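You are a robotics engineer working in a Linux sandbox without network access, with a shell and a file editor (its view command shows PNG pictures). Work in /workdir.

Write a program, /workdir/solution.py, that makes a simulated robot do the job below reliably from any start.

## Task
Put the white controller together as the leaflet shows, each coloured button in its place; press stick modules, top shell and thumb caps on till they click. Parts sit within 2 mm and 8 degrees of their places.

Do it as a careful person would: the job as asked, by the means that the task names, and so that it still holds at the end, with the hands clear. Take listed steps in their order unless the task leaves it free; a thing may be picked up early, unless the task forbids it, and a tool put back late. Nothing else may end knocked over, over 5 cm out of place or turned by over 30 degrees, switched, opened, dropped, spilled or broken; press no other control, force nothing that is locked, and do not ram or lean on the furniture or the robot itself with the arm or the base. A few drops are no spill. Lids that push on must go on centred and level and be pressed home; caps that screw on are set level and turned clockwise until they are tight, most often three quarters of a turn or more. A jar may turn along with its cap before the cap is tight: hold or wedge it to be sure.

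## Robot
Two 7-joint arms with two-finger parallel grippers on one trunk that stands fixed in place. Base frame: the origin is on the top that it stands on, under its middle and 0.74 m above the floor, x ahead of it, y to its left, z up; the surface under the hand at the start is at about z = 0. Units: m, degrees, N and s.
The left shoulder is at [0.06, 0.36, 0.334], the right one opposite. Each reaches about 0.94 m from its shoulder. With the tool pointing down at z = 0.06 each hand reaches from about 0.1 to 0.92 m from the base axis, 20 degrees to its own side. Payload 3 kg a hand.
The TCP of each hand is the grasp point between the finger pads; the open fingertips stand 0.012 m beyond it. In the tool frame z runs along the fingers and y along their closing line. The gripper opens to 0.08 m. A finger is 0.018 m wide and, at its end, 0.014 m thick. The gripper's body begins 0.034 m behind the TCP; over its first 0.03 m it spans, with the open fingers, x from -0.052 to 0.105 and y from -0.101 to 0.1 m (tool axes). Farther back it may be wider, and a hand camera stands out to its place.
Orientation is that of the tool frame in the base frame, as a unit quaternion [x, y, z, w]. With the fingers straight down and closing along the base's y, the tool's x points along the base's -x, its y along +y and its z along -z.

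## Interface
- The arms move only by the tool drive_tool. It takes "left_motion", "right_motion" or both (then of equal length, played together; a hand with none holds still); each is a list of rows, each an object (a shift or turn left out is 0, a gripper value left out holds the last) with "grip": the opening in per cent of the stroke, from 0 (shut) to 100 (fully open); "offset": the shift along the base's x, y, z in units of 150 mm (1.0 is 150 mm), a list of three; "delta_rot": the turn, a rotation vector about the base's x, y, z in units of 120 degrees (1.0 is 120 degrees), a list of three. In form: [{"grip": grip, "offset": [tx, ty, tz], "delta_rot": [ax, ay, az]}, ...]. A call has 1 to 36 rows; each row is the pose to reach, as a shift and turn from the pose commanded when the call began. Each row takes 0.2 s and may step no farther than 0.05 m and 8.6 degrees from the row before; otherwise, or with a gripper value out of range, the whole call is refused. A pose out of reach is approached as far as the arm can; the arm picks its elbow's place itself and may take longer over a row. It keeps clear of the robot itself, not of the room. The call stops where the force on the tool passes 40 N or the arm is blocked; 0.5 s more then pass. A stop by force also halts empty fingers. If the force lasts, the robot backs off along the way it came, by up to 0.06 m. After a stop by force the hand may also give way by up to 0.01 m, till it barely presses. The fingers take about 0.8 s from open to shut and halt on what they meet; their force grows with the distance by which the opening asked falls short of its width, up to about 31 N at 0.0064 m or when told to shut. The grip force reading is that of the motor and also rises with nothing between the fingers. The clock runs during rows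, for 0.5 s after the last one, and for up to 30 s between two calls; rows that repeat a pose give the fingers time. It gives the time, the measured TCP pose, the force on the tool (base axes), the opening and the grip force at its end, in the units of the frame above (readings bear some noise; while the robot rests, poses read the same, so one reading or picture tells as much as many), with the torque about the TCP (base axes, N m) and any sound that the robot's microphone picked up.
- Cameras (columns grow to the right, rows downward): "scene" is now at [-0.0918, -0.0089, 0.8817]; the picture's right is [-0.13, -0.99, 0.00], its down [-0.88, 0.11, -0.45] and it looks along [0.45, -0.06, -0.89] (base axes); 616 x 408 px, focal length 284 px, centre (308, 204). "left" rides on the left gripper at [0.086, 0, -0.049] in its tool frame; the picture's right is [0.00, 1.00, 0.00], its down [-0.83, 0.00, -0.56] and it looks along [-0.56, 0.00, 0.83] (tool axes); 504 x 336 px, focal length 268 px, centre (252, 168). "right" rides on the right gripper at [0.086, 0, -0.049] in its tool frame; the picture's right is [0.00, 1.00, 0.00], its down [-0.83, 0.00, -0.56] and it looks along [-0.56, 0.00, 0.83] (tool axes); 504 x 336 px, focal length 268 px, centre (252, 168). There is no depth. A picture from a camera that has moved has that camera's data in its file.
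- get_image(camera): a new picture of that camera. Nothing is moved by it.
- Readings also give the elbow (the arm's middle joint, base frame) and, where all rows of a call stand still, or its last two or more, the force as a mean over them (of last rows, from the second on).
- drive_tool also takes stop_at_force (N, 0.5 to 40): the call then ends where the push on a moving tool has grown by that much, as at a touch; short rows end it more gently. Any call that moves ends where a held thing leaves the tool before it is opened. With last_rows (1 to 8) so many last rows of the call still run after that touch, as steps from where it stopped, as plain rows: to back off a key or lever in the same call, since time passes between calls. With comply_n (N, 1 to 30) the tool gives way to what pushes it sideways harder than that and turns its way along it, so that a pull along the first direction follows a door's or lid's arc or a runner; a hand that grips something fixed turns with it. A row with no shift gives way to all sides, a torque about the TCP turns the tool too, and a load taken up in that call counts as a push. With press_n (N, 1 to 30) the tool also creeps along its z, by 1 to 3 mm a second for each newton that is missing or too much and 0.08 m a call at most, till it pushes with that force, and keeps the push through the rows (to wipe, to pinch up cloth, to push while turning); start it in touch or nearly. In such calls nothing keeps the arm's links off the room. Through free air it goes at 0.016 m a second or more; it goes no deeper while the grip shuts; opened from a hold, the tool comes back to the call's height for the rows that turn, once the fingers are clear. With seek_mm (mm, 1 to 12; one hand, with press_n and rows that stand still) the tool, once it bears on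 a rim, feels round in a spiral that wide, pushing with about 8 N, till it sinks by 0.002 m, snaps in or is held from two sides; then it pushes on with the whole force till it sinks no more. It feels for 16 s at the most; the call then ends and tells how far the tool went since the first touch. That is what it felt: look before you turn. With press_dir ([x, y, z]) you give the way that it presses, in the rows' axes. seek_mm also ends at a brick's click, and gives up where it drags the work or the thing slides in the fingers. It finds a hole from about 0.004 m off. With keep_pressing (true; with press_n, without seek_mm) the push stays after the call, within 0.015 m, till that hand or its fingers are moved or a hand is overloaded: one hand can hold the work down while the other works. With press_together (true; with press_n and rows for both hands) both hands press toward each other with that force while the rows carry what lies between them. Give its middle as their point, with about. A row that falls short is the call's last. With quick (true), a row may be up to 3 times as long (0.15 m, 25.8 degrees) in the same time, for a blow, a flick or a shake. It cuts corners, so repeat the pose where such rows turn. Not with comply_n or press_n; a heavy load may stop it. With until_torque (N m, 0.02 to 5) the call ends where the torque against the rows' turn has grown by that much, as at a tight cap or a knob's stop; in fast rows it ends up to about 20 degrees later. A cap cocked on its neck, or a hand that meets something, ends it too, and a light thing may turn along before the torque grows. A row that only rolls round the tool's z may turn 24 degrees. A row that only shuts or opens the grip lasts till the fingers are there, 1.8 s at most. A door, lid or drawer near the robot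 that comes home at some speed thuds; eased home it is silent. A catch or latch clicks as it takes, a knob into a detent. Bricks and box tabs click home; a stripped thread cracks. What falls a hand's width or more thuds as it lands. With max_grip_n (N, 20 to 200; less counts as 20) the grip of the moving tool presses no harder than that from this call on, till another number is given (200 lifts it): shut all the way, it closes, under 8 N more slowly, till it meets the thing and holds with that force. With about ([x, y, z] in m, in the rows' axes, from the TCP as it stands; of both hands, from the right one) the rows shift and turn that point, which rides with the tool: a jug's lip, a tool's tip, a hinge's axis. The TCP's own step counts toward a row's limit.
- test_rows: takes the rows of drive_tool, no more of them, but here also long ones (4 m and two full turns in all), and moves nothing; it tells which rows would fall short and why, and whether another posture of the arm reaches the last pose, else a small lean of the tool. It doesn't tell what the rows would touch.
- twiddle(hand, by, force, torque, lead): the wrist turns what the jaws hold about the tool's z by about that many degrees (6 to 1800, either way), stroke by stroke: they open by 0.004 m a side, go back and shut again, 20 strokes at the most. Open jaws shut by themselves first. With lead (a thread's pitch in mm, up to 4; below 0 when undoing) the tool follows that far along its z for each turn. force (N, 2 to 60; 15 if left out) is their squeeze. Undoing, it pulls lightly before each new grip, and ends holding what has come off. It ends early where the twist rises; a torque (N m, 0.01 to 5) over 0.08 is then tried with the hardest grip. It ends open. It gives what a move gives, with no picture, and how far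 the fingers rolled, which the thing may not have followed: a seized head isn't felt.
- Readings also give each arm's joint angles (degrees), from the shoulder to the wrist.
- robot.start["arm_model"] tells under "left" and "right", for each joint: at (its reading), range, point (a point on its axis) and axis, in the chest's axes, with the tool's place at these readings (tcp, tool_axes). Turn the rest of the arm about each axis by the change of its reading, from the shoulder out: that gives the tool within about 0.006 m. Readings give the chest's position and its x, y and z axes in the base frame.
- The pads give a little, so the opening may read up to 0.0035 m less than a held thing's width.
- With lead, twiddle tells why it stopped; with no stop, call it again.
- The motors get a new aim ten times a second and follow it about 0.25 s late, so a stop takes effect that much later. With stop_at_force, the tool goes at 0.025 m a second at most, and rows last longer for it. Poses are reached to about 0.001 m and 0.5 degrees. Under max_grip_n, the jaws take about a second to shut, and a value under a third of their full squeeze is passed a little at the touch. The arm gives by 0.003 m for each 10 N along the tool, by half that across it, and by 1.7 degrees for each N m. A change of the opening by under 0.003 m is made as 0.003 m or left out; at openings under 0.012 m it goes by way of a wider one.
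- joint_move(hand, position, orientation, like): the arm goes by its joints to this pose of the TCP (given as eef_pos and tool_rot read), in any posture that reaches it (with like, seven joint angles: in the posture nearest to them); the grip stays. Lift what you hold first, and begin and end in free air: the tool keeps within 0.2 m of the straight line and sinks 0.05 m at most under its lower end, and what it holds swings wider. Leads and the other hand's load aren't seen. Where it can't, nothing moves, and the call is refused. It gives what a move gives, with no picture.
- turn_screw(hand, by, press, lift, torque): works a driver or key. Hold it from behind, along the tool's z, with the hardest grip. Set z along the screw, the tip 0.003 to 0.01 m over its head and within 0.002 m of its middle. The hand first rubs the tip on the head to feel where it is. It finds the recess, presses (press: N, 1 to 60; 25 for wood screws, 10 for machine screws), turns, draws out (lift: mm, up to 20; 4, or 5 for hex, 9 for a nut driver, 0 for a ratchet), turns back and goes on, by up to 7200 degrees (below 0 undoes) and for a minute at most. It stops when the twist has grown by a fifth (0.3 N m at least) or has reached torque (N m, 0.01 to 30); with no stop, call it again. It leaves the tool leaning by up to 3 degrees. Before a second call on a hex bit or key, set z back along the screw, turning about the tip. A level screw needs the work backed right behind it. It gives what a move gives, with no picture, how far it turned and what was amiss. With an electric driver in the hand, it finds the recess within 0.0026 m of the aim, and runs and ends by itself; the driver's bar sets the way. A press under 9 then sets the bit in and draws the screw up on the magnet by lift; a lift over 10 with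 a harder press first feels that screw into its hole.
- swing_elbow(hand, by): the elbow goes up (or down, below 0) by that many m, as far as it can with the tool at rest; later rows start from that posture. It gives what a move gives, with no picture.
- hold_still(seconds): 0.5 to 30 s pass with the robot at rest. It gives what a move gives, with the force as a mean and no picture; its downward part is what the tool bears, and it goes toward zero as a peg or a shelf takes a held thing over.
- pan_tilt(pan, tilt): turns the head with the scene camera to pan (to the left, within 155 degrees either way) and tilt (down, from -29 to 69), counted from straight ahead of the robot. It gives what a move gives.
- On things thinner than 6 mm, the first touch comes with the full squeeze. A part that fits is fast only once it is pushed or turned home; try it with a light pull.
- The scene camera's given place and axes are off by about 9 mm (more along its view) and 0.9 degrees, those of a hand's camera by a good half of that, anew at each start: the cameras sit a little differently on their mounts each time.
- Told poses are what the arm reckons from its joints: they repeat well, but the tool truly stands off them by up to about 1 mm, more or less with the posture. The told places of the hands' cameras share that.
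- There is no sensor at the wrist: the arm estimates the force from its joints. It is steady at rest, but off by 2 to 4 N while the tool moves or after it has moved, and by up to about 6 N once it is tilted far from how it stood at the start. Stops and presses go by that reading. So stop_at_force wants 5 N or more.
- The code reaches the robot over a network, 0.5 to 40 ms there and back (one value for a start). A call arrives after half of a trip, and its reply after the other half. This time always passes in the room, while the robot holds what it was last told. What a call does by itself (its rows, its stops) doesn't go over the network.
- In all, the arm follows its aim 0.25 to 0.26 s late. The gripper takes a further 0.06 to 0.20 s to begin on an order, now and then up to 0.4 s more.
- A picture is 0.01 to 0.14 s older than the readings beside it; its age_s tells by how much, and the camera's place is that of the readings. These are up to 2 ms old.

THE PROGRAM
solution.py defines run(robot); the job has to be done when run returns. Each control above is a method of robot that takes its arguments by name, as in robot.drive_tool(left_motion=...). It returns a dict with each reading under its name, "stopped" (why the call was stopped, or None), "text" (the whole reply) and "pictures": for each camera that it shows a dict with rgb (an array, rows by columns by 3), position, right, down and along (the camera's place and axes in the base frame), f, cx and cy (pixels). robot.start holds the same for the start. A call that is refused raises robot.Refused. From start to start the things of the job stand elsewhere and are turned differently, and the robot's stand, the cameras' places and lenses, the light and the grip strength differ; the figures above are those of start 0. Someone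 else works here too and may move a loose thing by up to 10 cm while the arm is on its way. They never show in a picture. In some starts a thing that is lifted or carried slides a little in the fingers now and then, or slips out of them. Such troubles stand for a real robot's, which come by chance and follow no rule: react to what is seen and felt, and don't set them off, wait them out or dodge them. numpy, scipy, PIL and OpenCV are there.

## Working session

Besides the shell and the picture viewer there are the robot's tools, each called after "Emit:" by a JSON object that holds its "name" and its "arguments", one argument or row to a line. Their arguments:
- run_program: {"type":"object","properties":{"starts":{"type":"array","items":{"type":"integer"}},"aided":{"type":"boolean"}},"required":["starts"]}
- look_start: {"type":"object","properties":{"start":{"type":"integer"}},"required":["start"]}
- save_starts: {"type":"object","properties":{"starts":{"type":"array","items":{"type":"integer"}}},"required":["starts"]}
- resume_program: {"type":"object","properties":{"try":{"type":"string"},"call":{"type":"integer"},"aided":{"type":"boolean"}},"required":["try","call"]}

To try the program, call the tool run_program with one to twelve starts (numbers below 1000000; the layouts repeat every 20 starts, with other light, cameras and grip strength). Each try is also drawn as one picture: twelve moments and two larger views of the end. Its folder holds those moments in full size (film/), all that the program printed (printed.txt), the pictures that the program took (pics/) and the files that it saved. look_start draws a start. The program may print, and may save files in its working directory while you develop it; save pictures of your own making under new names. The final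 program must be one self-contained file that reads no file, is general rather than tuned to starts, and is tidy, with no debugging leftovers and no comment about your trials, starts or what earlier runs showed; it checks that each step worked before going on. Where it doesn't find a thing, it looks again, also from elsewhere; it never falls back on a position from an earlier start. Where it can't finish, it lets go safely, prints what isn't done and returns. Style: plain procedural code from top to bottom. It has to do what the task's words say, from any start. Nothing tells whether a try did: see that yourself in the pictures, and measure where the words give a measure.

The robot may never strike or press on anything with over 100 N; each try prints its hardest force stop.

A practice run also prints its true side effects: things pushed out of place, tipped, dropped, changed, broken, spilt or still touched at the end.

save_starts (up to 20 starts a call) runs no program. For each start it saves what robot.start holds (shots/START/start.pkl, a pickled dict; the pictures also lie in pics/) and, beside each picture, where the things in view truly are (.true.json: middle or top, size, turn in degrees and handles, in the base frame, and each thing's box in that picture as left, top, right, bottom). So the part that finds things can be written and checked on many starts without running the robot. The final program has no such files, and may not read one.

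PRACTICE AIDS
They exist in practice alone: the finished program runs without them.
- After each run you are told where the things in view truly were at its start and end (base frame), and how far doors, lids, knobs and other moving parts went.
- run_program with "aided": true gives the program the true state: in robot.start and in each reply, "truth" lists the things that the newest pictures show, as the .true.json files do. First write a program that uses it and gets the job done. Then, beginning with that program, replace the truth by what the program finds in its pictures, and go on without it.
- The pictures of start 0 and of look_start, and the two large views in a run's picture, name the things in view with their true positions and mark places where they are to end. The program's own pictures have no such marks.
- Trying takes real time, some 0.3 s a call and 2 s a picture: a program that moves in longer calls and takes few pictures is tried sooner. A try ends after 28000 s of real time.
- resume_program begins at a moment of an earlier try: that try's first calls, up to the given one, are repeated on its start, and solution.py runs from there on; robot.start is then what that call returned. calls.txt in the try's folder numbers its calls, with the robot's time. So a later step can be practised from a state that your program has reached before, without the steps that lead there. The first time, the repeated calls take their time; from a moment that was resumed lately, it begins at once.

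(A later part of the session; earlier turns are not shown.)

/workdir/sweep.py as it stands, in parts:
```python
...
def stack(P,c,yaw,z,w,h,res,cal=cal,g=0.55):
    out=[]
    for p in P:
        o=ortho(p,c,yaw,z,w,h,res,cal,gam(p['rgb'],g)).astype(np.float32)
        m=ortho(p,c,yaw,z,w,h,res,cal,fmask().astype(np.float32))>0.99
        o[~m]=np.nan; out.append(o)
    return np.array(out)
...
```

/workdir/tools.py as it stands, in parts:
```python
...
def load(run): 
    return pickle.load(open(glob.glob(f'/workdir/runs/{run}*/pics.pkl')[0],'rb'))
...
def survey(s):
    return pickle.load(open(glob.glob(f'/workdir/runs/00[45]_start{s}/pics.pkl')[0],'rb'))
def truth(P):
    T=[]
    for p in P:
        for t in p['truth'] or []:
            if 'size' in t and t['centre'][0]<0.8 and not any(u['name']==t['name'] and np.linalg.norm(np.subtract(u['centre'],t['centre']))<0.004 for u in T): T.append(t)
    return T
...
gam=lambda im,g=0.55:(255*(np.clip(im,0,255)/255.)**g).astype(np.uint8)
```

View /workdir/tmp/a.png

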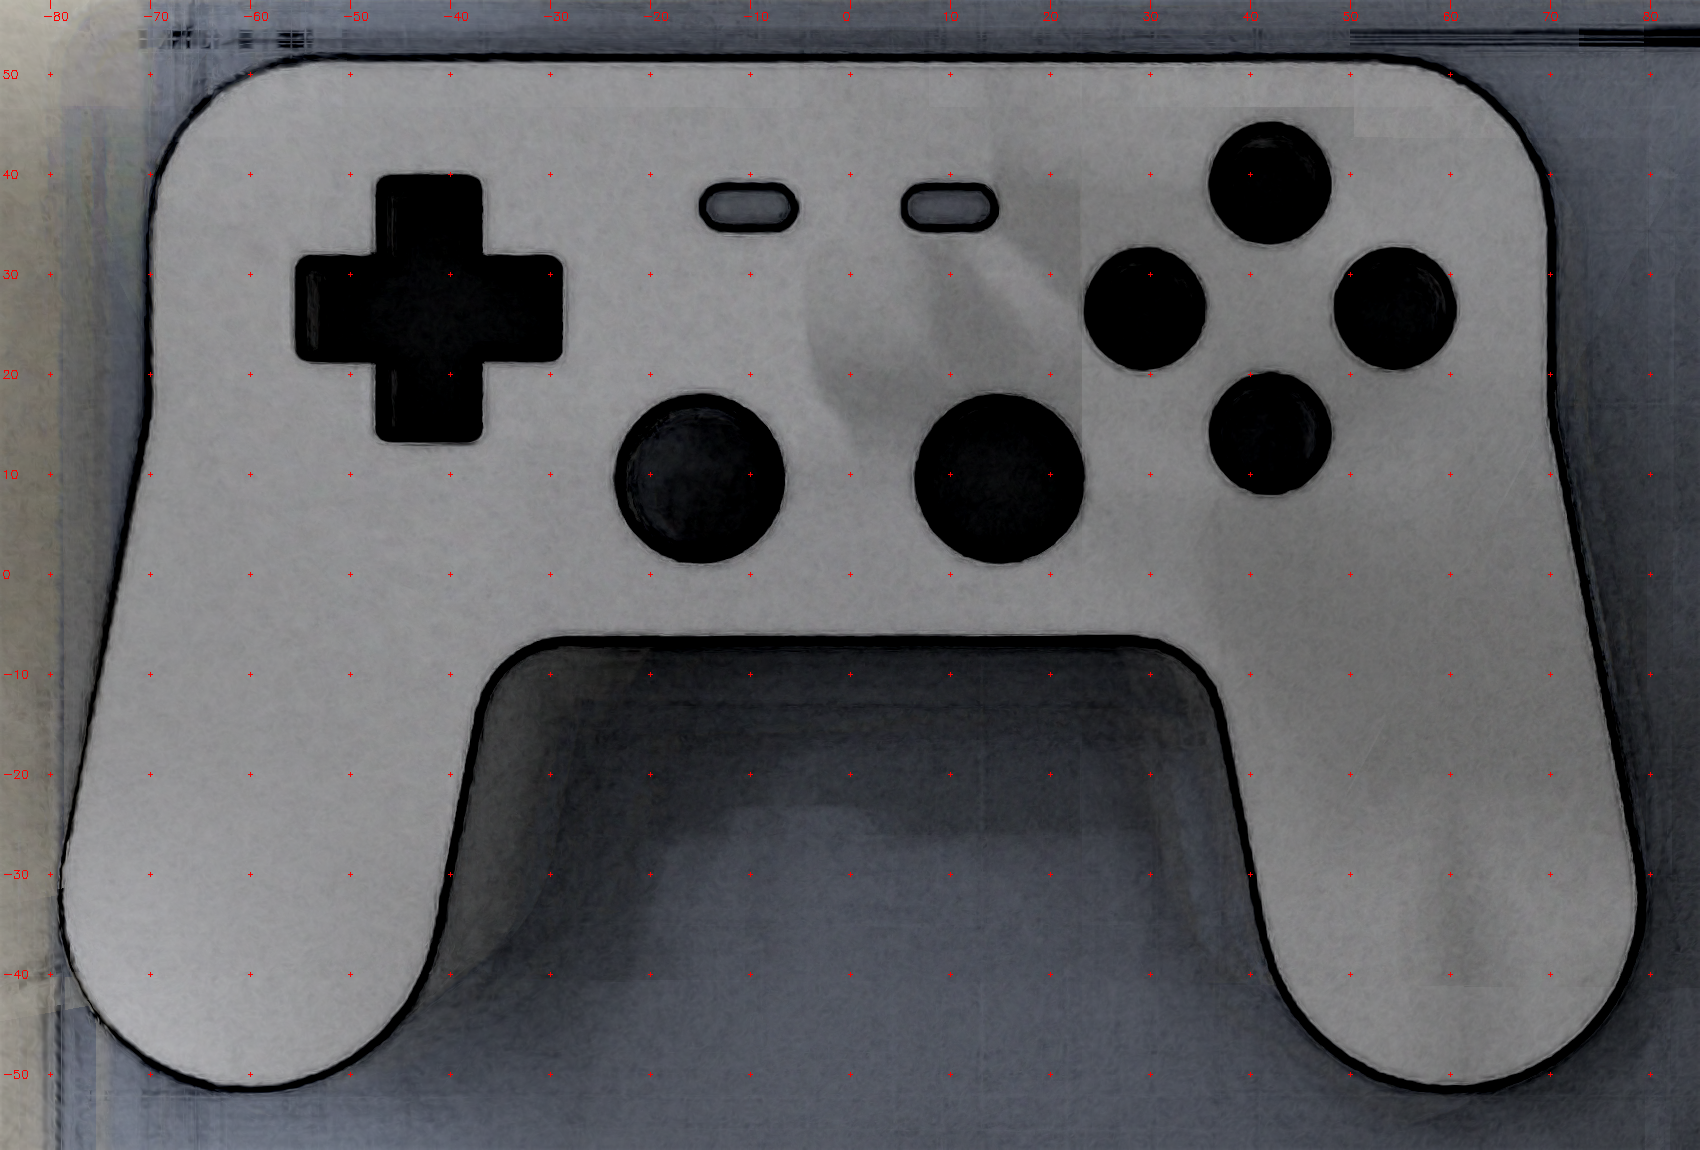

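```bash
mkdir -p /workdir/src; cd /workdir
cat > src/a_geom.py <<'EOF'
# ---------------------------------------------------------------- geometry

def frame(position=(0, 0, 0), rotvec=(0, 0, 0)):
    """A 4 x 4 pose from a shift (mm) and a rotation vector (degrees)."""
    pose = np.eye(4)
    pose[:3, :3] = cv2.Rodrigues(np.radians(np.asarray(rotvec, float)))[0]
    pose[:3, 3] = position
    return pose


def flat(x, y, z=0.0, yaw=0.0):
    return frame((x, y, z), (0, 0, yaw))


def apply(pose, points):
    return np.asarray(points, float) @ pose[:3, :3].T + pose[:3, 3]


def rotvec_of(pose):
    return Rotation.from_matrix(pose[:3, :3]).as_rotvec(degrees=True)


def yaw_of(pose):
    return np.degrees(np.arctan2(pose[1, 0] - pose[0, 1], pose[0, 0] + pose[1, 1]))


def tilt_of(pose):
    return np.degrees(np.arccos(np.clip(pose[2, 2], -1, 1)))


def heading(vector):
    return np.degrees(np.arctan2(vector[1], vector[0]))


def wrap(angle, period=360.0):
    return (angle + period / 2) % period - period / 2


def unit(vectors):
    return vectors / np.maximum(norm(vectors, axis=-1, keepdims=True), 1e-9)


def nudged(pose, change, pivot=(0, 0, 0)):
    """The pose shifted by change[:3] and turned by change[3:6] about one of its own points, in the outer axes."""
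    centre = apply(pose, pivot)
    return frame(centre + change[:3], change[3:6]) @ frame(-centre) @ pose


# ---------------------------------------------------------------- shapes of the parts

def rounded(corners):
    """The outline through corners (x, y, radius), listed anticlockwise."""
    corners = np.array(corners, float)
    points = []
    for before, (x, y, radius), after in zip(np.roll(corners, 1, 0), corners, np.roll(corners, -1, 0)):
        into, out = unit(np.array([x, y]) - before[:2]), unit(after[:2] - [x, y])
        bend = wrap(heading(out) - heading(into))
        inward = np.sign(bend) * np.array([-into[1], into[0]])
        centre = [x, y] - into * radius * np.tan(np.radians(abs(bend)) / 2) + inward * radius
        for share in np.linspace(0, 1, int(abs(bend) / 10) + 2 if radius else 1):
            angle = np.radians(heading(-inward) + share * bend)
            points.append(centre + radius * np.array([np.cos(angle), np.sin(angle)]))
    points = np.array(points)
    return points[norm(points - np.roll(points, 1, 0), axis=1) > 0.02]


def circle(radius, x=0.0, y=0.0):
    angles = np.linspace(0, 2 * np.pi, 40, endpoint=False)
    return np.c_[x + radius * np.cos(angles), y + radius * np.sin(angles)]


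def box(width, depth, x=0.0, y=0.0, yaw=0.0, radius=0.0):
    points = rounded([(i * width / 2, j * depth / 2, radius) for i, j in ((1, -1), (1, 1), (-1, 1), (-1, -1))])
    return points @ flat(0, 0, 0, yaw)[:2, :2].T + [x, y]


def cross(reach, half, x=0.0):
    arm = np.array([[reach, -half], [reach, half], [half, half]])
    return np.vstack([arm @ flat(0, 0, 0, yaw)[:2, :2].T for yaw in (0, 90, 180, 270)]) + [x, 4 if x else 0]


def shell_outline(inset=0.0):
    right = [(35.6, -29, 8), (45.0, -77.3, 18.95), (82.3, -70.0, 18.95), (70, -6.5, 20), (70, 29, 17)]
    points = rounded(right + [(-x, y, radius) for x, y, radius in right[::-1]])
    along = unit(unit(np.roll(points, -1, 0) - points) + unit(points - np.roll(points, 1, 0)))
    return points + inset * np.c_[-along[:, 1], along[:, 0]]


def ribs(x, y, span, length, low, high, yaw=0.0):
    """The four ribs of a square socket, their middles span apart."""
    return [(box(1.2, length, *apply(flat(x, y, 0, yaw + side), (span / 2, 0, 0))[:2], yaw + side), low, high)
            for side in (0, 90, 180, 270)]


def build(solids, marks=(), spacing=1.0):
    """Edge samples and a voxel grid of a part made of prisms (outline, low, high); clockwise outlines are holes.
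    Marks are printed loops (points, face normal)."""
    rows = []

    def sample(start, end, first, second, sharp, group, phase=0.0):
        length = norm(end - start)
        for s in np.arange(phase % spacing, length, spacing):
            rows.append(np.r_[start + (end - start) * s / length, (end - start) / length, first, second, sharp, group])
        return phase - length

    for index, (outline, low, high) in enumerate(solids):
        ends = np.roll(outline, -1, 0)
        sides = unit(np.c_[ends[:, 1] - outline[:, 1], outline[:, 0] - ends[:, 0], np.zeros(len(outline))])
        for z, up in ((low, -1), (high, 1)):
            phase = spacing / 2
            for start, end, side in zip(outline, ends, sides):
                phase = sample(np.r_[start, z], np.r_[end, z], side, (0, 0, up), True, 3 * index + (up > 0), phase)
        for corner, side, before in zip(outline, sides, np.roll(sides, 1, 0)):
            if high - low > 2.5:
                sample(np.r_[corner, low], np.r_[corner, high - 0.5], side, before, side @ before < 0.8, 3 * index + 2, 0.9)
    for index, (loop, normal) in enumerate(marks):
        for start, end in zip(loop, np.roll(loop, -1, 0)):
            sample(start, end, normal, normal, True, 3 * (len(solids) + index), spacing / 2)
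    rows = np.array(rows)
    corner = rows[:, :3].min(0) - 1
    grid = np.zeros(((rows[:, :3].max(0) + 1 - corner) / VOXEL).astype(int)[::-1], np.uint8)
    for outline, low, high in solids:
        filled = cv2.contourArea(outline.astype(np.float32), True) > 0
        pixels = np.round((outline - corner[:2]) / VOXEL * 16).astype(np.int32)
        for layer in grid[int(round((low - corner[2]) / VOXEL)):int(round((high - corner[2]) / VOXEL)) + 1]:
            cv2.fillPoly(layer, [pixels], int(filled), shift=4)
    return SimpleNamespace(points=rows[:, :3], tangents=rows[:, 3:6], first=rows[:, 6:9], second=rows[:, 9:12],
                           sharp=rows[:, 12] > 0, group=rows[:, 13].astype(int), corner=corner,
                           grid=ndimage.binary_erosion(grid), middle=(rows[:, :3].min(0) + rows[:, :3].max(0)) / 2)
EOF
cat > src/c_fit.py <<'EOF'
# ---------------------------------------------------------------- fitting shapes to pictures

def project(view, points):
    """Pixels of points given in the camera's frame."""
    return points[..., :2] / np.maximum(points[..., 2:], 1.0) * view.focal + view.centre


def camera_of(view):
    return view.told @ state.mount[view.camera]


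def lookup(image, pixels, border=cv2.BORDER_REPLICATE):
    pixels = np.asarray(pixels, np.float32)
    if pixels.ndim == 2:
        return lookup(image, pixels[:, None], border)[:, 0]
    return cv2.remap(image, pixels, None, cv2.INTER_LINEAR, borderMode=border)


def hidden(shape, points, eye, reach=24.0):
    """Which of the points the shape hides from the eye; all in the shape's frame."""
    steps = np.r_[np.arange(0.8, 5, 0.6), np.arange(5, reach, 1.0)]
    rays = points[:, None] + unit(eye - points)[:, None] * steps[:, None]
    cells = np.clip(np.round((rays - shape.corner) / VOXEL).astype(int), 0, np.array(shape.grid.shape[::-1]) - 1)
    return shape.grid[cells[..., 2], cells[..., 1], cells[..., 0]].any(1)


def visible_edges(shape, to_camera, view, blockers=()):
    """Indices, pixels and picture normals of the edge samples in sight; blockers are (shape, pose in the camera)."""
    eye = inv(to_camera)[:3, 3]
    rays = eye - shape.points
    first, second = (shape.first * rays).sum(1) > 0, (shape.second * rays).sum(1) > 0
    index = np.flatnonzero((first != second) | (shape.sharp & first))
    index = index[~hidden(shape, shape.points[index], eye)]
    for other, pose in blockers:
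        index = index[~hidden(other, apply(inv(pose) @ to_camera, shape.points[index]), inv(pose)[:3, 3], 45.0)]
    if not len(index):
        return index, np.zeros((0, 2)), np.zeros((0, 2))
    points = apply(to_camera, shape.points[index])
    pixels = project(view, points)
    along = project(view, points + 0.5 * shape.tangents[index] @ to_camera[:3, :3].T) - pixels
    keep = (lookup(view.free, pixels, cv2.BORDER_CONSTANT) > 0.99) & (points[:, 2] > 20)
    keep &= norm(along, axis=1) > 0.15 * view.focal / points[:, 2]
    return index[keep], pixels[keep], unit(along[keep])[:, ::-1] * [1, -1]


def find_edges(view, pixels, normals, reach):
    """For each pixel, how far along its normal the likeliest edge lies, and how clear it is (0 to 1)."""
    steps = np.arange(-reach - 1, reach + 1.01, 0.5)
    spots = pixels[:, None] + normals[:, None] * steps[:, None]
    along = normals[:, None, ::-1] * [1, -1]
    profile = sum(lookup(view.tones, spots + shift * along) for shift in (-1, 0, 1)) / 3
    slope = norm(profile[:, 2:] - profile[:, :-2], axis=2)
    before, here, after = slope[:, :-2], slope[:, 1:-1], slope[:, 2:]
    steps = steps[2:-2]
    clear = here ** 2 / (here ** 2 + view.noise ** 2) * ((here >= before) & (here > after))
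    best = np.argmax(clear * np.sqrt(here) * np.exp(-(steps / reach) ** 2 * 1.5), 1)
    pick = np.arange(len(pixels)), best
    fraction = (before[pick] - after[pick]) / np.minimum(before[pick] - 2 * here[pick] + after[pick], -1e-6) / 4
    return steps[best] + np.clip(fraction, -0.25, 0.25), clear[pick]


def fit_edges(shape, views, placed, spread, reaches=(5, 3, 2, 2, 1.5), blockers=None, start=None):
    """The parameters that lay the shape's edges on those in the views, the share of edges matched, and the
    parameters' uncertainty. placed(parameters, view) is the shape's pose in that camera; spread is the prior."""
    spread = np.asarray(spread, float)
    values = np.zeros(len(spread)) if start is None else np.array(start, float)
    loose = np.flatnonzero(spread > 0)
    for reach in reaches:
        slopes, offsets, clears = [], [], []
        for view in views:
            pose = placed(values, view)
            index, pixels, normals = visible_edges(shape, pose, view, blockers(view) if blockers else ())
            if len(index) < 5:
                continue
            offset, clear = find_edges(view, pixels, normals, reach)
            moved = [project(view, apply(placed(values + 0.01 * np.eye(len(spread))[k], view), shape.points[index]))
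                     for k in loose]
            slopes.append(np.stack([((m - pixels) * normals).sum(1) / 0.01 for m in moved], 1))
            offsets.append(offset)
            clears.append(clear)
        if not slopes:
            return values, 0.0, spread
        slopes, offsets, clears = np.vstack(slopes), np.concatenate(offsets), np.concatenate(clears)
        step = np.zeros(len(loose))
        for scale in (1.0, 0.6, 0.4, 0.3):
            weights = clears / (1 + ((offsets - slopes @ step) / (scale * reach)) ** 2) ** 2 * EDGE_WEIGHT
            normal = slopes.T @ (slopes * weights[:, None]) + np.diag(spread[loose] ** -2)
            step = np.linalg.solve(normal, slopes.T @ (weights * offsets) - values[loose] / spread[loose] ** 2)
        values[loose] += step
    doubt = np.zeros(len(spread))
    doubt[loose] = np.sqrt(np.diag(inv(normal)))
    return values, float(np.mean(clears * np.exp(-((offsets - slopes @ step) / 0.9) ** 2))), doubt


def fit_pose(shape, views, pose, spread, reaches=(5, 3, 2, 2, 1.5), others=()):
    """The pose refined within the spread (three shifts, three turns, base axes), and the share of edges matched."""
    def placed(values, view):
        return inv(camera_of(view)) @ nudged(pose, values, shape.middle)

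    def blockers(view):
        return [(other, inv(camera_of(view)) @ where) for other, where in others]

    values, match, _ = fit_edges(shape, views, placed, spread, reaches, blockers)
    return nudged(pose, values, shape.middle), match
EOF
cat > src/0_head.py <<'EOF'
from types import SimpleNamespace

import cv2
import numpy as np
from numpy.linalg import inv, norm
from scipy import ndimage
from scipy.spatial.transform import Rotation

VOXEL = 0.4
EDGE_WEIGHT = 1.0
state = SimpleNamespace(mount={'left': np.eye(4), 'right': np.eye(4), 'scene': np.eye(4)})
EOF
cat > dev.py <<'EOF'
import glob
for _f in sorted(glob.glob('/workdir/src/[0a-c]_*.py')): exec(compile(open(_f).read(),_f,'exec'))
from tools import load, save, up, grid, survey, truth, gam
np.set_printoptions(precision=2,suppress=True,linewidth=200)
def mkview(p,camera='right'):
    told=np.eye(4); told[:3,:3]=Rotation.from_matrix(np.array([p['right'],p['down'],p['along']]).T).as_matrix(); told[:3,3]=np.array(p['position'])*1000
    rgb=p['rgb']; tones=cv2.GaussianBlur(np.sqrt(rgb.astype(np.float32)+4),(0,0),0.7)
    free=np.zeros(rgb.shape[:2],np.float32); free[2:-2,2:-2]=1
    if camera!='scene': free[240:,:160]=0; free[240:,340:]=0
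    d=norm(tones[1:-1,2:]-tones[1:-1,:-2],axis=2)/2
    return SimpleNamespace(camera=camera,told=told,focal=p['f'],centre=np.array([p['cx']-.5,p['cy']-.5]),rgb=rgb,tones=tones,free=free,noise=2.5*np.median(d)+0.03)
def overlay(view,items,k=4,g=0.6,crop=None,pad=15):
    im=up(gam(view.rgb,g),k).copy(); allp=[]
    for shape,pose in items:
        i,px,n=visible_edges(shape,inv(camera_of(view))@pose,view); allp.append(px)
        for u,v in px: cv2.circle(im,(int(round((u+.5)*k-.5)),int(round((v+.5)*k-.5))),1,(255,0,0),-1)
    px=np.vstack(allp)
    if len(px)==0: return im[:10,:10]
    lo=np.maximum(px.min(0)-pad,0).astype(int)*k; hi=(px.max(0)+pad).astype(int)*k
    if crop: c=px.mean(0).astype(int); lo=np.maximum(c-crop//2,0)*k; hi=lo+crop*k
    return np.ascontiguousarray(im[lo[1]:hi[1],lo[0]:hi[0]][::-1,::-1])
def residuals(shape,views,poses,names=None,reach=2.5):
    """per edge group: best dx,dy,dz,dr"""
    data={}
    for v,pose in zip(views,poses):
        T=inv(camera_of(v))@pose; i,px,n=visible_edges(shape,T,v)
        if len(i)<5: continue
        o,c=find_edges(v,px,n,reach); out=unit((shape.first[i]+shape.second[i])*[1,1,0])
        J=np.stack([((project(v,apply(T,shape.points[i]+0.01*d))-px)*n).sum(1)/0.01 for d in (np.eye(3)[0],np.eye(3)[1],np.eye(3)[2],out)],1)
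        for g in np.unique(shape.group[i]):
            m=shape.group[i]==g; data.setdefault(g,[]).append(np.c_[J[m],o[m],c[m]])
    for g in sorted(data):
        D=np.vstack(data[g]); J,o,c=D[:,:4],D[:,4],D[:,5]; x=np.zeros(4)
        if len(D)<15: continue
        for s in (2,1,.6,.5,.5,.5):
            w=c/(1+((o-J@x)/s)**2)**2; x=np.linalg.solve(J.T@(J*w[:,None])+np.eye(4)*2,J.T@(w*o))
        print(g//3,['bot','top','side'][g%3],len(D),'dx,dy,dz,dr',x,'q %.2f'%w.mean())
EOF
cat > src/b_models.py <<'EOF'
def make_shapes():
    shapes = {}
    lower = [(shell_outline(), 0, 11.3), (shell_outline(2.4)[::-1], 2.2, 11.3)]
    for x in (-58, 58):
        lower += [(circle(12.5, x, -48), 2.2, 7.3), (circle(10.6, x, -48)[::-1], 2.2, 7.3)]
    lower += [(circle(3.2, x, y), 2.2, 12.8) for x, y in ((-54, 8), (54, 8), (-31, -18), (31, -18), (-30, 20), (24, 20))]
    lower += [(circle(1.4, x, 20), 12.8, 18) for x in (-30, 24)]
    lower += [(box(32, 1.4, 0, y), 2.2, 5.2) for y in (-19.3, 13.3)] + [(box(1.4, 21, x, -3), 2.2, 5.2) for x in (-24.3, 24.3)]
    lower += [(box(14, 2, 0, -25.6), 8, 15.3)] + [(box(12, 2, x, 25.6), 8, 15.3) for x in (-44, 44)] + [(box(2, 12, x, 3), 8, 15.3) for x in (-66.6, 66.6)]
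    shapes['lower shell'] = build(lower, spacing=2.0)
    top = [(shell_outline(), 0, 17), (cross(12.9, 4.8, -42)[::-1], 15, 17)] + [(circle(8, x, -13)[::-1], 15, 17) for x in (-15, 15)]
    top += [(circle(5.65, x, y)[::-1], 15, 17) for x, y in ((29.5, 4), (54.5, 4), (42, 16.5), (42, -8.5))]
    shapes['top shell'] = build(top, spacing=2.0)
    board = [(box(126, 46, radius=10), 0, 2.4)] + [(circle(2.1, x, 20)[::-1], 0, 2.4) for x in (-30, 24)]
    board += ribs(-42, 4, 24.6, 15, 2.4, 4.9) + ribs(-15, -13, 18.4, 11, 2.4, 4.4) + ribs(15, -13, 18.4, 11, 2.4, 4.4) + ribs(42, 4, 35.4, 14, 2.4, 4.9, 45)
    board += [(box(11, 11, -3, 11), 2.4, 3.0), (box(9, 6, -3, 20), 2.4, 3.4)]
    shapes['board'] = build(board, spacing=1.5)
    shapes['battery'] = build([(box(46, 30, radius=0.5), 0, 8)])
    weight = circle(8.8)
    shapes['motor'] = build([(circle(10), 0, 18), (weight[weight[:, 0] > -1.5], 19, 23.5)])
    shapes['module'] = build([(box(16, 16), 0, 12), (circle(3.7), 12, 15.5), (circle(2.2), 15.5, 22.5)], spacing=0.7)
    shapes['direction pad'] = build([(box(22, 22, radius=1), 0, 3), (cross(12, 4), 3, 18.5)])
    pad = [(box(33, 33, yaw=45, radius=7), 0, 2)]
    for x, y in ((12.5, 0), (0, 12.5), (-12.5, 0), (0, -12.5)):
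        pad += [(circle(7.2, x, y), 2, 6.5), (circle(5.4, x, y)[::-1], 2, 6.5)]
    shapes['button pad'] = build(pad)
    shapes['button'] = build([(circle(4.8), 0, 16), (circle(3.8), 16, 17)], spacing=0.7)
    shapes['cap'] = build([(circle(5.5), 0, 10), (circle(9.5), 10, 14)], spacing=0.7)
    return shapes
EOF
cat > m1.py <<'EOF'
from dev import *
import time
t=time.time(); S=make_shapes(); print(time.time()-t)
cal=np.load('cal0.npy'); state.mount['right']=frame(cal[:3]*1000,np.degrees(cal[3:6]))
A=load('008')
for n,name,pose in (('shell','lower shell',flat(337.3,31.9,7.2,-90)),('top','top shell',flat(419,212,7.2,-90)),('board','board',flat(270.7,228.5,7.3,129))):
    V=[mkview(p) for p in A if p['name']==n]
    t=time.time(); pose,m=fit_pose(S[name],V,pose,[5,5,3,2,2,5]); print(name,pose[:3,3],rotvec_of(pose),m,time.time()-t)
    poses=[fit_pose(S[name],[v],pose,[.5,.5,.2,0,0,.2],(2,1.5))[0] for v in V]
    print(np.array([p[:3,3]-pose[:3,3] for p in poses]).T)
    residuals(S[name],V,poses)
EOF
python3 m1.py
```

```text
0.3333911895751953
lower shell [337.04  31.91   6.97] [ -0.05   0.08 -89.96] 0.5716056218735606 0.4218111038208008
[[ 0.01  0.13 -0.08  0.06  0.05  0.23  0.2  -0.06 -0.16 -0.01  0.01  0.   -0.01  0.29  0.04 -0.1 ]
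 [ 0.04 -0.09 -0.06  0.02  0.02 -0.04 -0.03 -0.07  0.09  0.07 -0.03 -0.03 -0.03 -0.19  0.21  0.12]
 [-0.02 -0.12 -0.17 -0.16 -0.08  0.02  0.05  0.01 -0.09  0.04  0.09  0.14  0.11  0.15 -0.11  0.04]]
0 bot 1024 dx,dy,dz,dr [ 0.02  0.02 -1.41 -0.03] q 0.64
0 top 3566 dx,dy,dz,dr [-0.   -0.    0.09  0.04] q 0.60
0 side 107 dx,dy,dz,dr [ 0.11 -0.03  0.   -0.07] q 0.61
1 bot 2484 dx,dy,dz,dr [-0.01  0.03 -0.63  0.01] q 0.46
1 top 3370 dx,dy,dz,dr [ 0.01 -0.    0.15  0.11] q 0.70
1 side 286 dx,dy,dz,dr [-0.07 -0.02 -0.    0.07] q 0.22
2 bot 213 dx,dy,dz,dr [-0.41  0.   -0.15  0.09] q 0.54
2 top 585 dx,dy,dz,dr [-0.66  0.05  0.02  0.09] q 0.61
2 side 48 dx,dy,dz,dr [-0.48 -0.23  0.   -0.  ] q 0.40
3 bot 256 dx,dy,dz,dr [-0.22 -0.01  0.07  0.2 ] q 0.45
3 top 495 dx,dy,dz,dr [-0.3   0.01 -0.73  0.14] q 0.40
3 side 41 dx,dy,dz,dr [-0.12 -0.06 -0.    0.07] q 0.37
4 bot 218 dx,dy,dz,dr [ 0.36  0.03 -0.43  0.02] q 0.44
4 top 546 dx,dy,dz,dr [ 0.46  0.02 -0.03  0.06] q 0.66
4 side 40 dx,dy,dz,dr [ 0.35 -0.01  0.   -0.23] q 0.40
5 bot 249 dx,dy,dz,dr [ 0.34  0.06 -0.08  0.15] q 0.42
5 top 462 dx,dy,dz,dr [ 0.44  0.03 -0.79  0.29] q 0.48
5 side 37 dx,dy,dz,dr [ 0.22  0.24 -0.    0.17] q 0.40
6 bot 79 dx,dy,dz,dr [ 0.24  0.8  -0.24 -0.06] q 0.46
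6 top 153 dx,dy,dz,dr [-0.06  1.01 -0.36  0.22] q 0.61
6 side 132 dx,dy,dz,dr [0.08 0.96 0.   0.09] q 0.45
7 bot 72 dx,dy,dz,dr [ 0.    0.79 -0.22  0.  ] q 0.56
7 top 145 dx,dy,dz,dr [-0.    0.91 -0.2   0.14] q 0.50
7 side 122 dx,dy,dz,dr [ 0.01  0.6   0.   -0.02] q 0.35
8 bot 76 dx,dy,dz,dr [-0.78  0.06 -0.29  0.03] q 0.53
8 top 160 dx,dy,dz,dr [-0.85  0.08 -0.39  0.1 ] q 0.40
8 side 140 dx,dy,dz,dr [-0.77 -0.05 -0.    0.14] q 0.51
9 bot 72 dx,dy,dz,dr [ 0.82  0.05 -0.37  0.1 ] q 0.52
9 top 150 dx,dy,dz,dr [ 0.87 -0.06 -0.53  0.13] q 0.57
9 side 130 dx,dy,dz,dr [ 0.68  0.05 -0.    0.02] q 0.34
10 bot 77 dx,dy,dz,dr [-0.13 -0.08 -0.6   0.34] q 0.37
10 top 147 dx,dy,dz,dr [-0.07  0.13 -0.37  0.8 ] q 0.49
10 side 127 dx,dy,dz,dr [ 0.07  0.32 -0.    0.63] q 0.34
11 bot 73 dx,dy,dz,dr [-0.04  0.04 -0.33  0.63] q 0.54
11 top 138 dx,dy,dz,dr [ 0.07  0.09 -0.34  0.76] q 0.47
11 side 125 dx,dy,dz,dr [-0.33 -0.04 -0.    0.49] q 0.32
12 bot 27 dx,dy,dz,dr [ 0.08 -0.02 -0.02  0.23] q 0.50
12 top 64 dx,dy,dz,dr [-0.    0.11  0.21 -0.09] q 0.25
12 side 52 dx,dy,dz,dr [ 0.08  0.04 -0.    0.33] q 0.43
13 bot 29 dx,dy,dz,dr [-0.05  0.03 -0.07  0.29] q 0.62
13 top 60 dx,dy,dz,dr [-0.31  0.04 -0.12 -0.1 ] q 0.21
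13 side 48 dx,dy,dz,dr [ 0.   -0.11  0.    0.36] q 0.40
14 bot 222 dx,dy,dz,dr [-0.06 -0.25 -0.5   0.23] q 0.28
14 top 511 dx,dy,dz,dr [-0.29 -0.09 -0.41  0.34] q 0.39
14 side 37 dx,dy,dz,dr [0.06 0.04 0.   0.31] q 0.34
15 bot 262 dx,dy,dz,dr [ 0.23 -0.56 -0.14 -0.08] q 0.59
15 top 525 dx,dy,dz,dr [ 0.04  0.38 -0.18  0.09] q 0.50
15 side 37 dx,dy,dz,dr [ 0.08 -0.06 -0.    0.29] q 0.46
16 bot 170 dx,dy,dz,dr [ 0.15  0.07 -0.62 -0.16] q 0.37
16 top 352 dx,dy,dz,dr [-0.32  0.02 -0.27  0.02] q 0.38
16 side 39 dx,dy,dz,dr [-0.01  0.04 -0.    0.13] q 0.44
17 bot 163 dx,dy,dz,dr [-0.04  0.05 -1.18 -0.22] q 0.41
17 top 330 dx,dy,dz,dr [ 0.32  0.01 -0.25  0.05] q 0.51
17 side 37 dx,dy,dz,dr [-0.08  0.03 -0.    0.19] q 0.45
18 bot 90 dx,dy,dz,dr [-0.12  0.11  0.23  0.05] q 0.17
18 top 256 dx,dy,dz,dr [-0.03  0.35  0.1   0.04] q 0.65
18 side 110 dx,dy,dz,dr [-0.1   0.1   0.    0.16] q 0.36
19 bot 79 dx,dy,dz,dr [ 0.09  0.31 -0.04  0.05] q 0.20
19 top 214 dx,dy,dz,dr [-0.07 -0.43  0.12  0.07] q 0.63
19 side 109 dx,dy,dz,dr [-0.07 -0.25  0.    0.09] q 0.35
20 bot 72 dx,dy,dz,dr [-0.15 -0.07 -0.27  0.04] q 0.17
20 top 202 dx,dy,dz,dr [ 0.03 -0.38  0.18  0.06] q 0.68
20 side 99 dx,dy,dz,dr [-0.   -0.29 -0.    0.02] q 0.28
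21 bot 105 dx,dy,dz,dr [0.35 0.13 0.53 0.17] q 0.18
21 top 201 dx,dy,dz,dr [ 0.49 -0.03  0.2   0.05] q 0.49
21 side 116 dx,dy,dz,dr [ 0.23 -0.06 -0.    0.22] q 0.39
22 bot 85 dx,dy,dz,dr [-0.11  0.07  0.07 -0.21] q 0.11
22 top 185 dx,dy,dz,dr [-0.51  0.02  0.28  0.09] q 0.63
22 side 95 dx,dy,dz,dr [-0.25  0.12 -0.    0.01] q 0.35
top shell [419.07 211.95   7.2 ] [  0.11  -0.11 -90.  ] 0.7169501778883385 0.10631775856018066
[[-0.06  0.04  0.03  0.07  0.13 -0.24 -0.02  0.17  0.07]
 [-0.1  -0.13 -0.02  0.01  0.17 -0.13  0.31 -0.02 -0.09]
 [ 0.12 -0.09  0.05  0.04 -0.13  0.06  0.13  0.02  0.18]]
0 bot 455 dx,dy,dz,dr [-0.03 -0.01 -1.26  0.09] q 0.70
0 top 2027 dx,dy,dz,dr [-0.    0.   -0.01  0.04] q 0.76
0 side 65 dx,dy,dz,dr [ 0.01 -0.13  0.   -0.1 ] q 0.65
1 bot 244 dx,dy,dz,dr [-0.16  0.2  -0.83  0.11] q 0.65
1 top 468 dx,dy,dz,dr [ 0.09 -0.1   0.15  0.22] q 0.61
2 bot 127 dx,dy,dz,dr [-0.09  0.03 -0.55  0.04] q 0.59
2 top 225 dx,dy,dz,dr [-0.07  0.08 -0.05  0.08] q 0.68
3 bot 132 dx,dy,dz,dr [-0.07  0.02 -0.66  0.01] q 0.72
3 top 222 dx,dy,dz,dr [0.   0.03 0.08 0.13] q 0.58
4 bot 79 dx,dy,dz,dr [-0.04  0.08 -0.6   0.16] q 0.73
4 top 144 dx,dy,dz,dr [-0.02  0.02  0.1   0.22] q 0.67
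5 bot 75 dx,dy,dz,dr [-0.02  0.01 -0.66  0.06] q 0.69
5 top 144 dx,dy,dz,dr [-0.    0.02  0.08  0.15] q 0.62
6 bot 76 dx,dy,dz,dr [-0.02  0.04 -0.69  0.08] q 0.60
6 top 144 dx,dy,dz,dr [-0.04  0.09 -0.    0.19] q 0.68
7 bot 80 dx,dy,dz,dr [-0.02  0.03 -0.5   0.1 ] q 0.63
7 top 144 dx,dy,dz,dr [-0.03  0.05  0.07  0.13] q 0.65
board [270.76 228.56   7.31] [  0.06   0.05 129.28] 0.628250575060373 0.15647554397583008
[[-0.06  0.05 -0.17  0.09  0.04  0.04  0.01  0.04 -0.01 -0.03  0.08]
 [ 0.06  0.01  0.03 -0.1  -0.05 -0.08 -0.08 -0.11  0.03  0.06  0.03]
 [ 0.13 -0.07 -0.12  0.24 -0.07  0.09  0.11  0.11  0.22  0.    0.16]]
0 bot 455 dx,dy,dz,dr [ 0.01 -0.13  0.12 -0.11] q 0.33
0 top 2143 dx,dy,dz,dr [-0.05  0.   -0.15  0.14] q 0.58
1 bot 46 dx,dy,dz,dr [ 0.   -0.07  0.15 -0.03] q 0.35
1 top 90 dx,dy,dz,dr [-0.   -0.32 -0.17  0.07] q 0.65
2 bot 52 dx,dy,dz,dr [ 0.17 -0.08  0.21 -0.05] q 0.28
2 top 99 dx,dy,dz,dr [-0.07 -0.28 -0.22  0.05] q 0.62
3 bot 93 dx,dy,dz,dr [-0.05 -0.31  0.24  0.41] q 0.66
3 top 212 dx,dy,dz,dr [ 0.01 -0.27  0.18  0.34] q 0.56
3 side 19 dx,dy,dz,dr [ 0.02 -0.24  0.    0.28] q 0.57
4 bot 109 dx,dy,dz,dr [-0.11 -0.21  0.04  0.25] q 0.57
4 top 218 dx,dy,dz,dr [-0.    0.07  0.41  0.09] q 0.56
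4 side 22 dx,dy,dz,dr [-0.03 -0.16 -0.    0.3 ] q 0.52
5 bot 95 dx,dy,dz,dr [ 0.36 -0.29  0.47  0.24] q 0.69
5 top 198 dx,dy,dz,dr [-0.01 -0.14 -0.16  0.41] q 0.45
5 side 19 dx,dy,dz,dr [ 0.05 -0.23 -0.    0.23] q 0.57
6 bot 99 dx,dy,dz,dr [-0.13 -0.35  0.1   0.3 ] q 0.67
6 top 198 dx,dy,dz,dr [-0.02 -0.25 -0.16  0.35] q 0.44
6 side 20 dx,dy,dz,dr [ 0.06 -0.1   0.    0.22] q 0.62
7 bot 88 dx,dy,dz,dr [-0.09 -0.32 -0.04  0.14] q 0.76
7 top 176 dx,dy,dz,dr [-0.2  -0.16  0.02  0.12] q 0.45
8 bot 88 dx,dy,dz,dr [ 0.05  0.03  0.19 -0.14] q 0.55
8 top 176 dx,dy,dz,dr [ 0.1   0.05  0.14 -0.26] q 0.34
9 bot 88 dx,dy,dz,dr [ 0.14 -0.45 -0.01  0.1 ] q 0.75
9 top 176 dx,dy,dz,dr [ 0.13 -0.25  0.19  0.14] q 0.46
10 bot 88 dx,dy,dz,dr [ 0.12  0.26  0.2  -0.17] q 0.75
10 top 176 dx,dy,dz,dr [ 0.03 -0.03 -0.11  0.31] q 0.47
11 bot 88 dx,dy,dz,dr [-0.12 -0.39  0.01  0.21] q 0.72
11 top 176 dx,dy,dz,dr [ 0.23 -0.26 -0.22 -0.2 ] q 0.29
12 bot 88 dx,dy,dz,dr [-0.18  0.14  0.05 -0.21] q 0.47
12 top 176 dx,dy,dz,dr [-0.01  0.09  0.25 -0.09] q 0.41
13 bot 88 dx,dy,dz,dr [ 0.06 -0.31  0.1   0.18] q 0.70
13 top 176 dx,dy,dz,dr [ 0.05 -0.14  0.26  0.14] q 0.49
14 bot 88 dx,dy,dz,dr [-0.11  0.19  0.18 -0.06] q 0.76
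14 top 176 dx,dy,dz,dr [ 0.03  0.27 -0.13  0.1 ] q 0.45
15 bot 102 dx,dy,dz,dr [ 0.15  0.03 -0.81 -0.33] q 0.43
15 top 220 dx,dy,dz,dr [-0.14 -0.05  0.12 -0.08] q 0.37
15 side 30 dx,dy,dz,dr [-0.07 -0.32  0.    0.03] q 0.51
16 bot 109 dx,dy,dz,dr [ 0.33 -0.16  0.19  0.21] q 0.58
16 top 220 dx,dy,dz,dr [-0.01 -0.13  0.2  -0.02] q 0.46
16 side 27 dx,dy,dz,dr [ 0.07 -0.24  0.    0.01] q 0.42
17 bot 109 dx,dy,dz,dr [ 0.41 -0.38  0.21  0.2 ] q 0.69
17 top 220 dx,dy,dz,dr [ 0.08  0.16 -0.16  0.15] q 0.46
17 side 27 dx,dy,dz,dr [ 0.06 -0.1  -0.   -0.07] q 0.58
18 bot 107 dx,dy,dz,dr [-0.11  0.24  0.27  0.16] q 0.72
18 top 220 dx,dy,dz,dr [-0.11  0.26 -0.   -0.57] q 0.54
18 side 30 dx,dy,dz,dr [-0.18 -0.06  0.   -0.11] q 0.61
19 bot 137 dx,dy,dz,dr [-0.09 -0.11 -0.08  0.07] q 0.76
19 top 319 dx,dy,dz,dr [-0.07 -0.01 -0.21  0.2 ] q 0.55
20 bot 102 dx,dy,dz,dr [0.02 0.13 0.78 0.14] q 0.65
20 top 220 dx,dy,dz,dr [-0.03  0.08 -0.09  0.16] q 0.73
```

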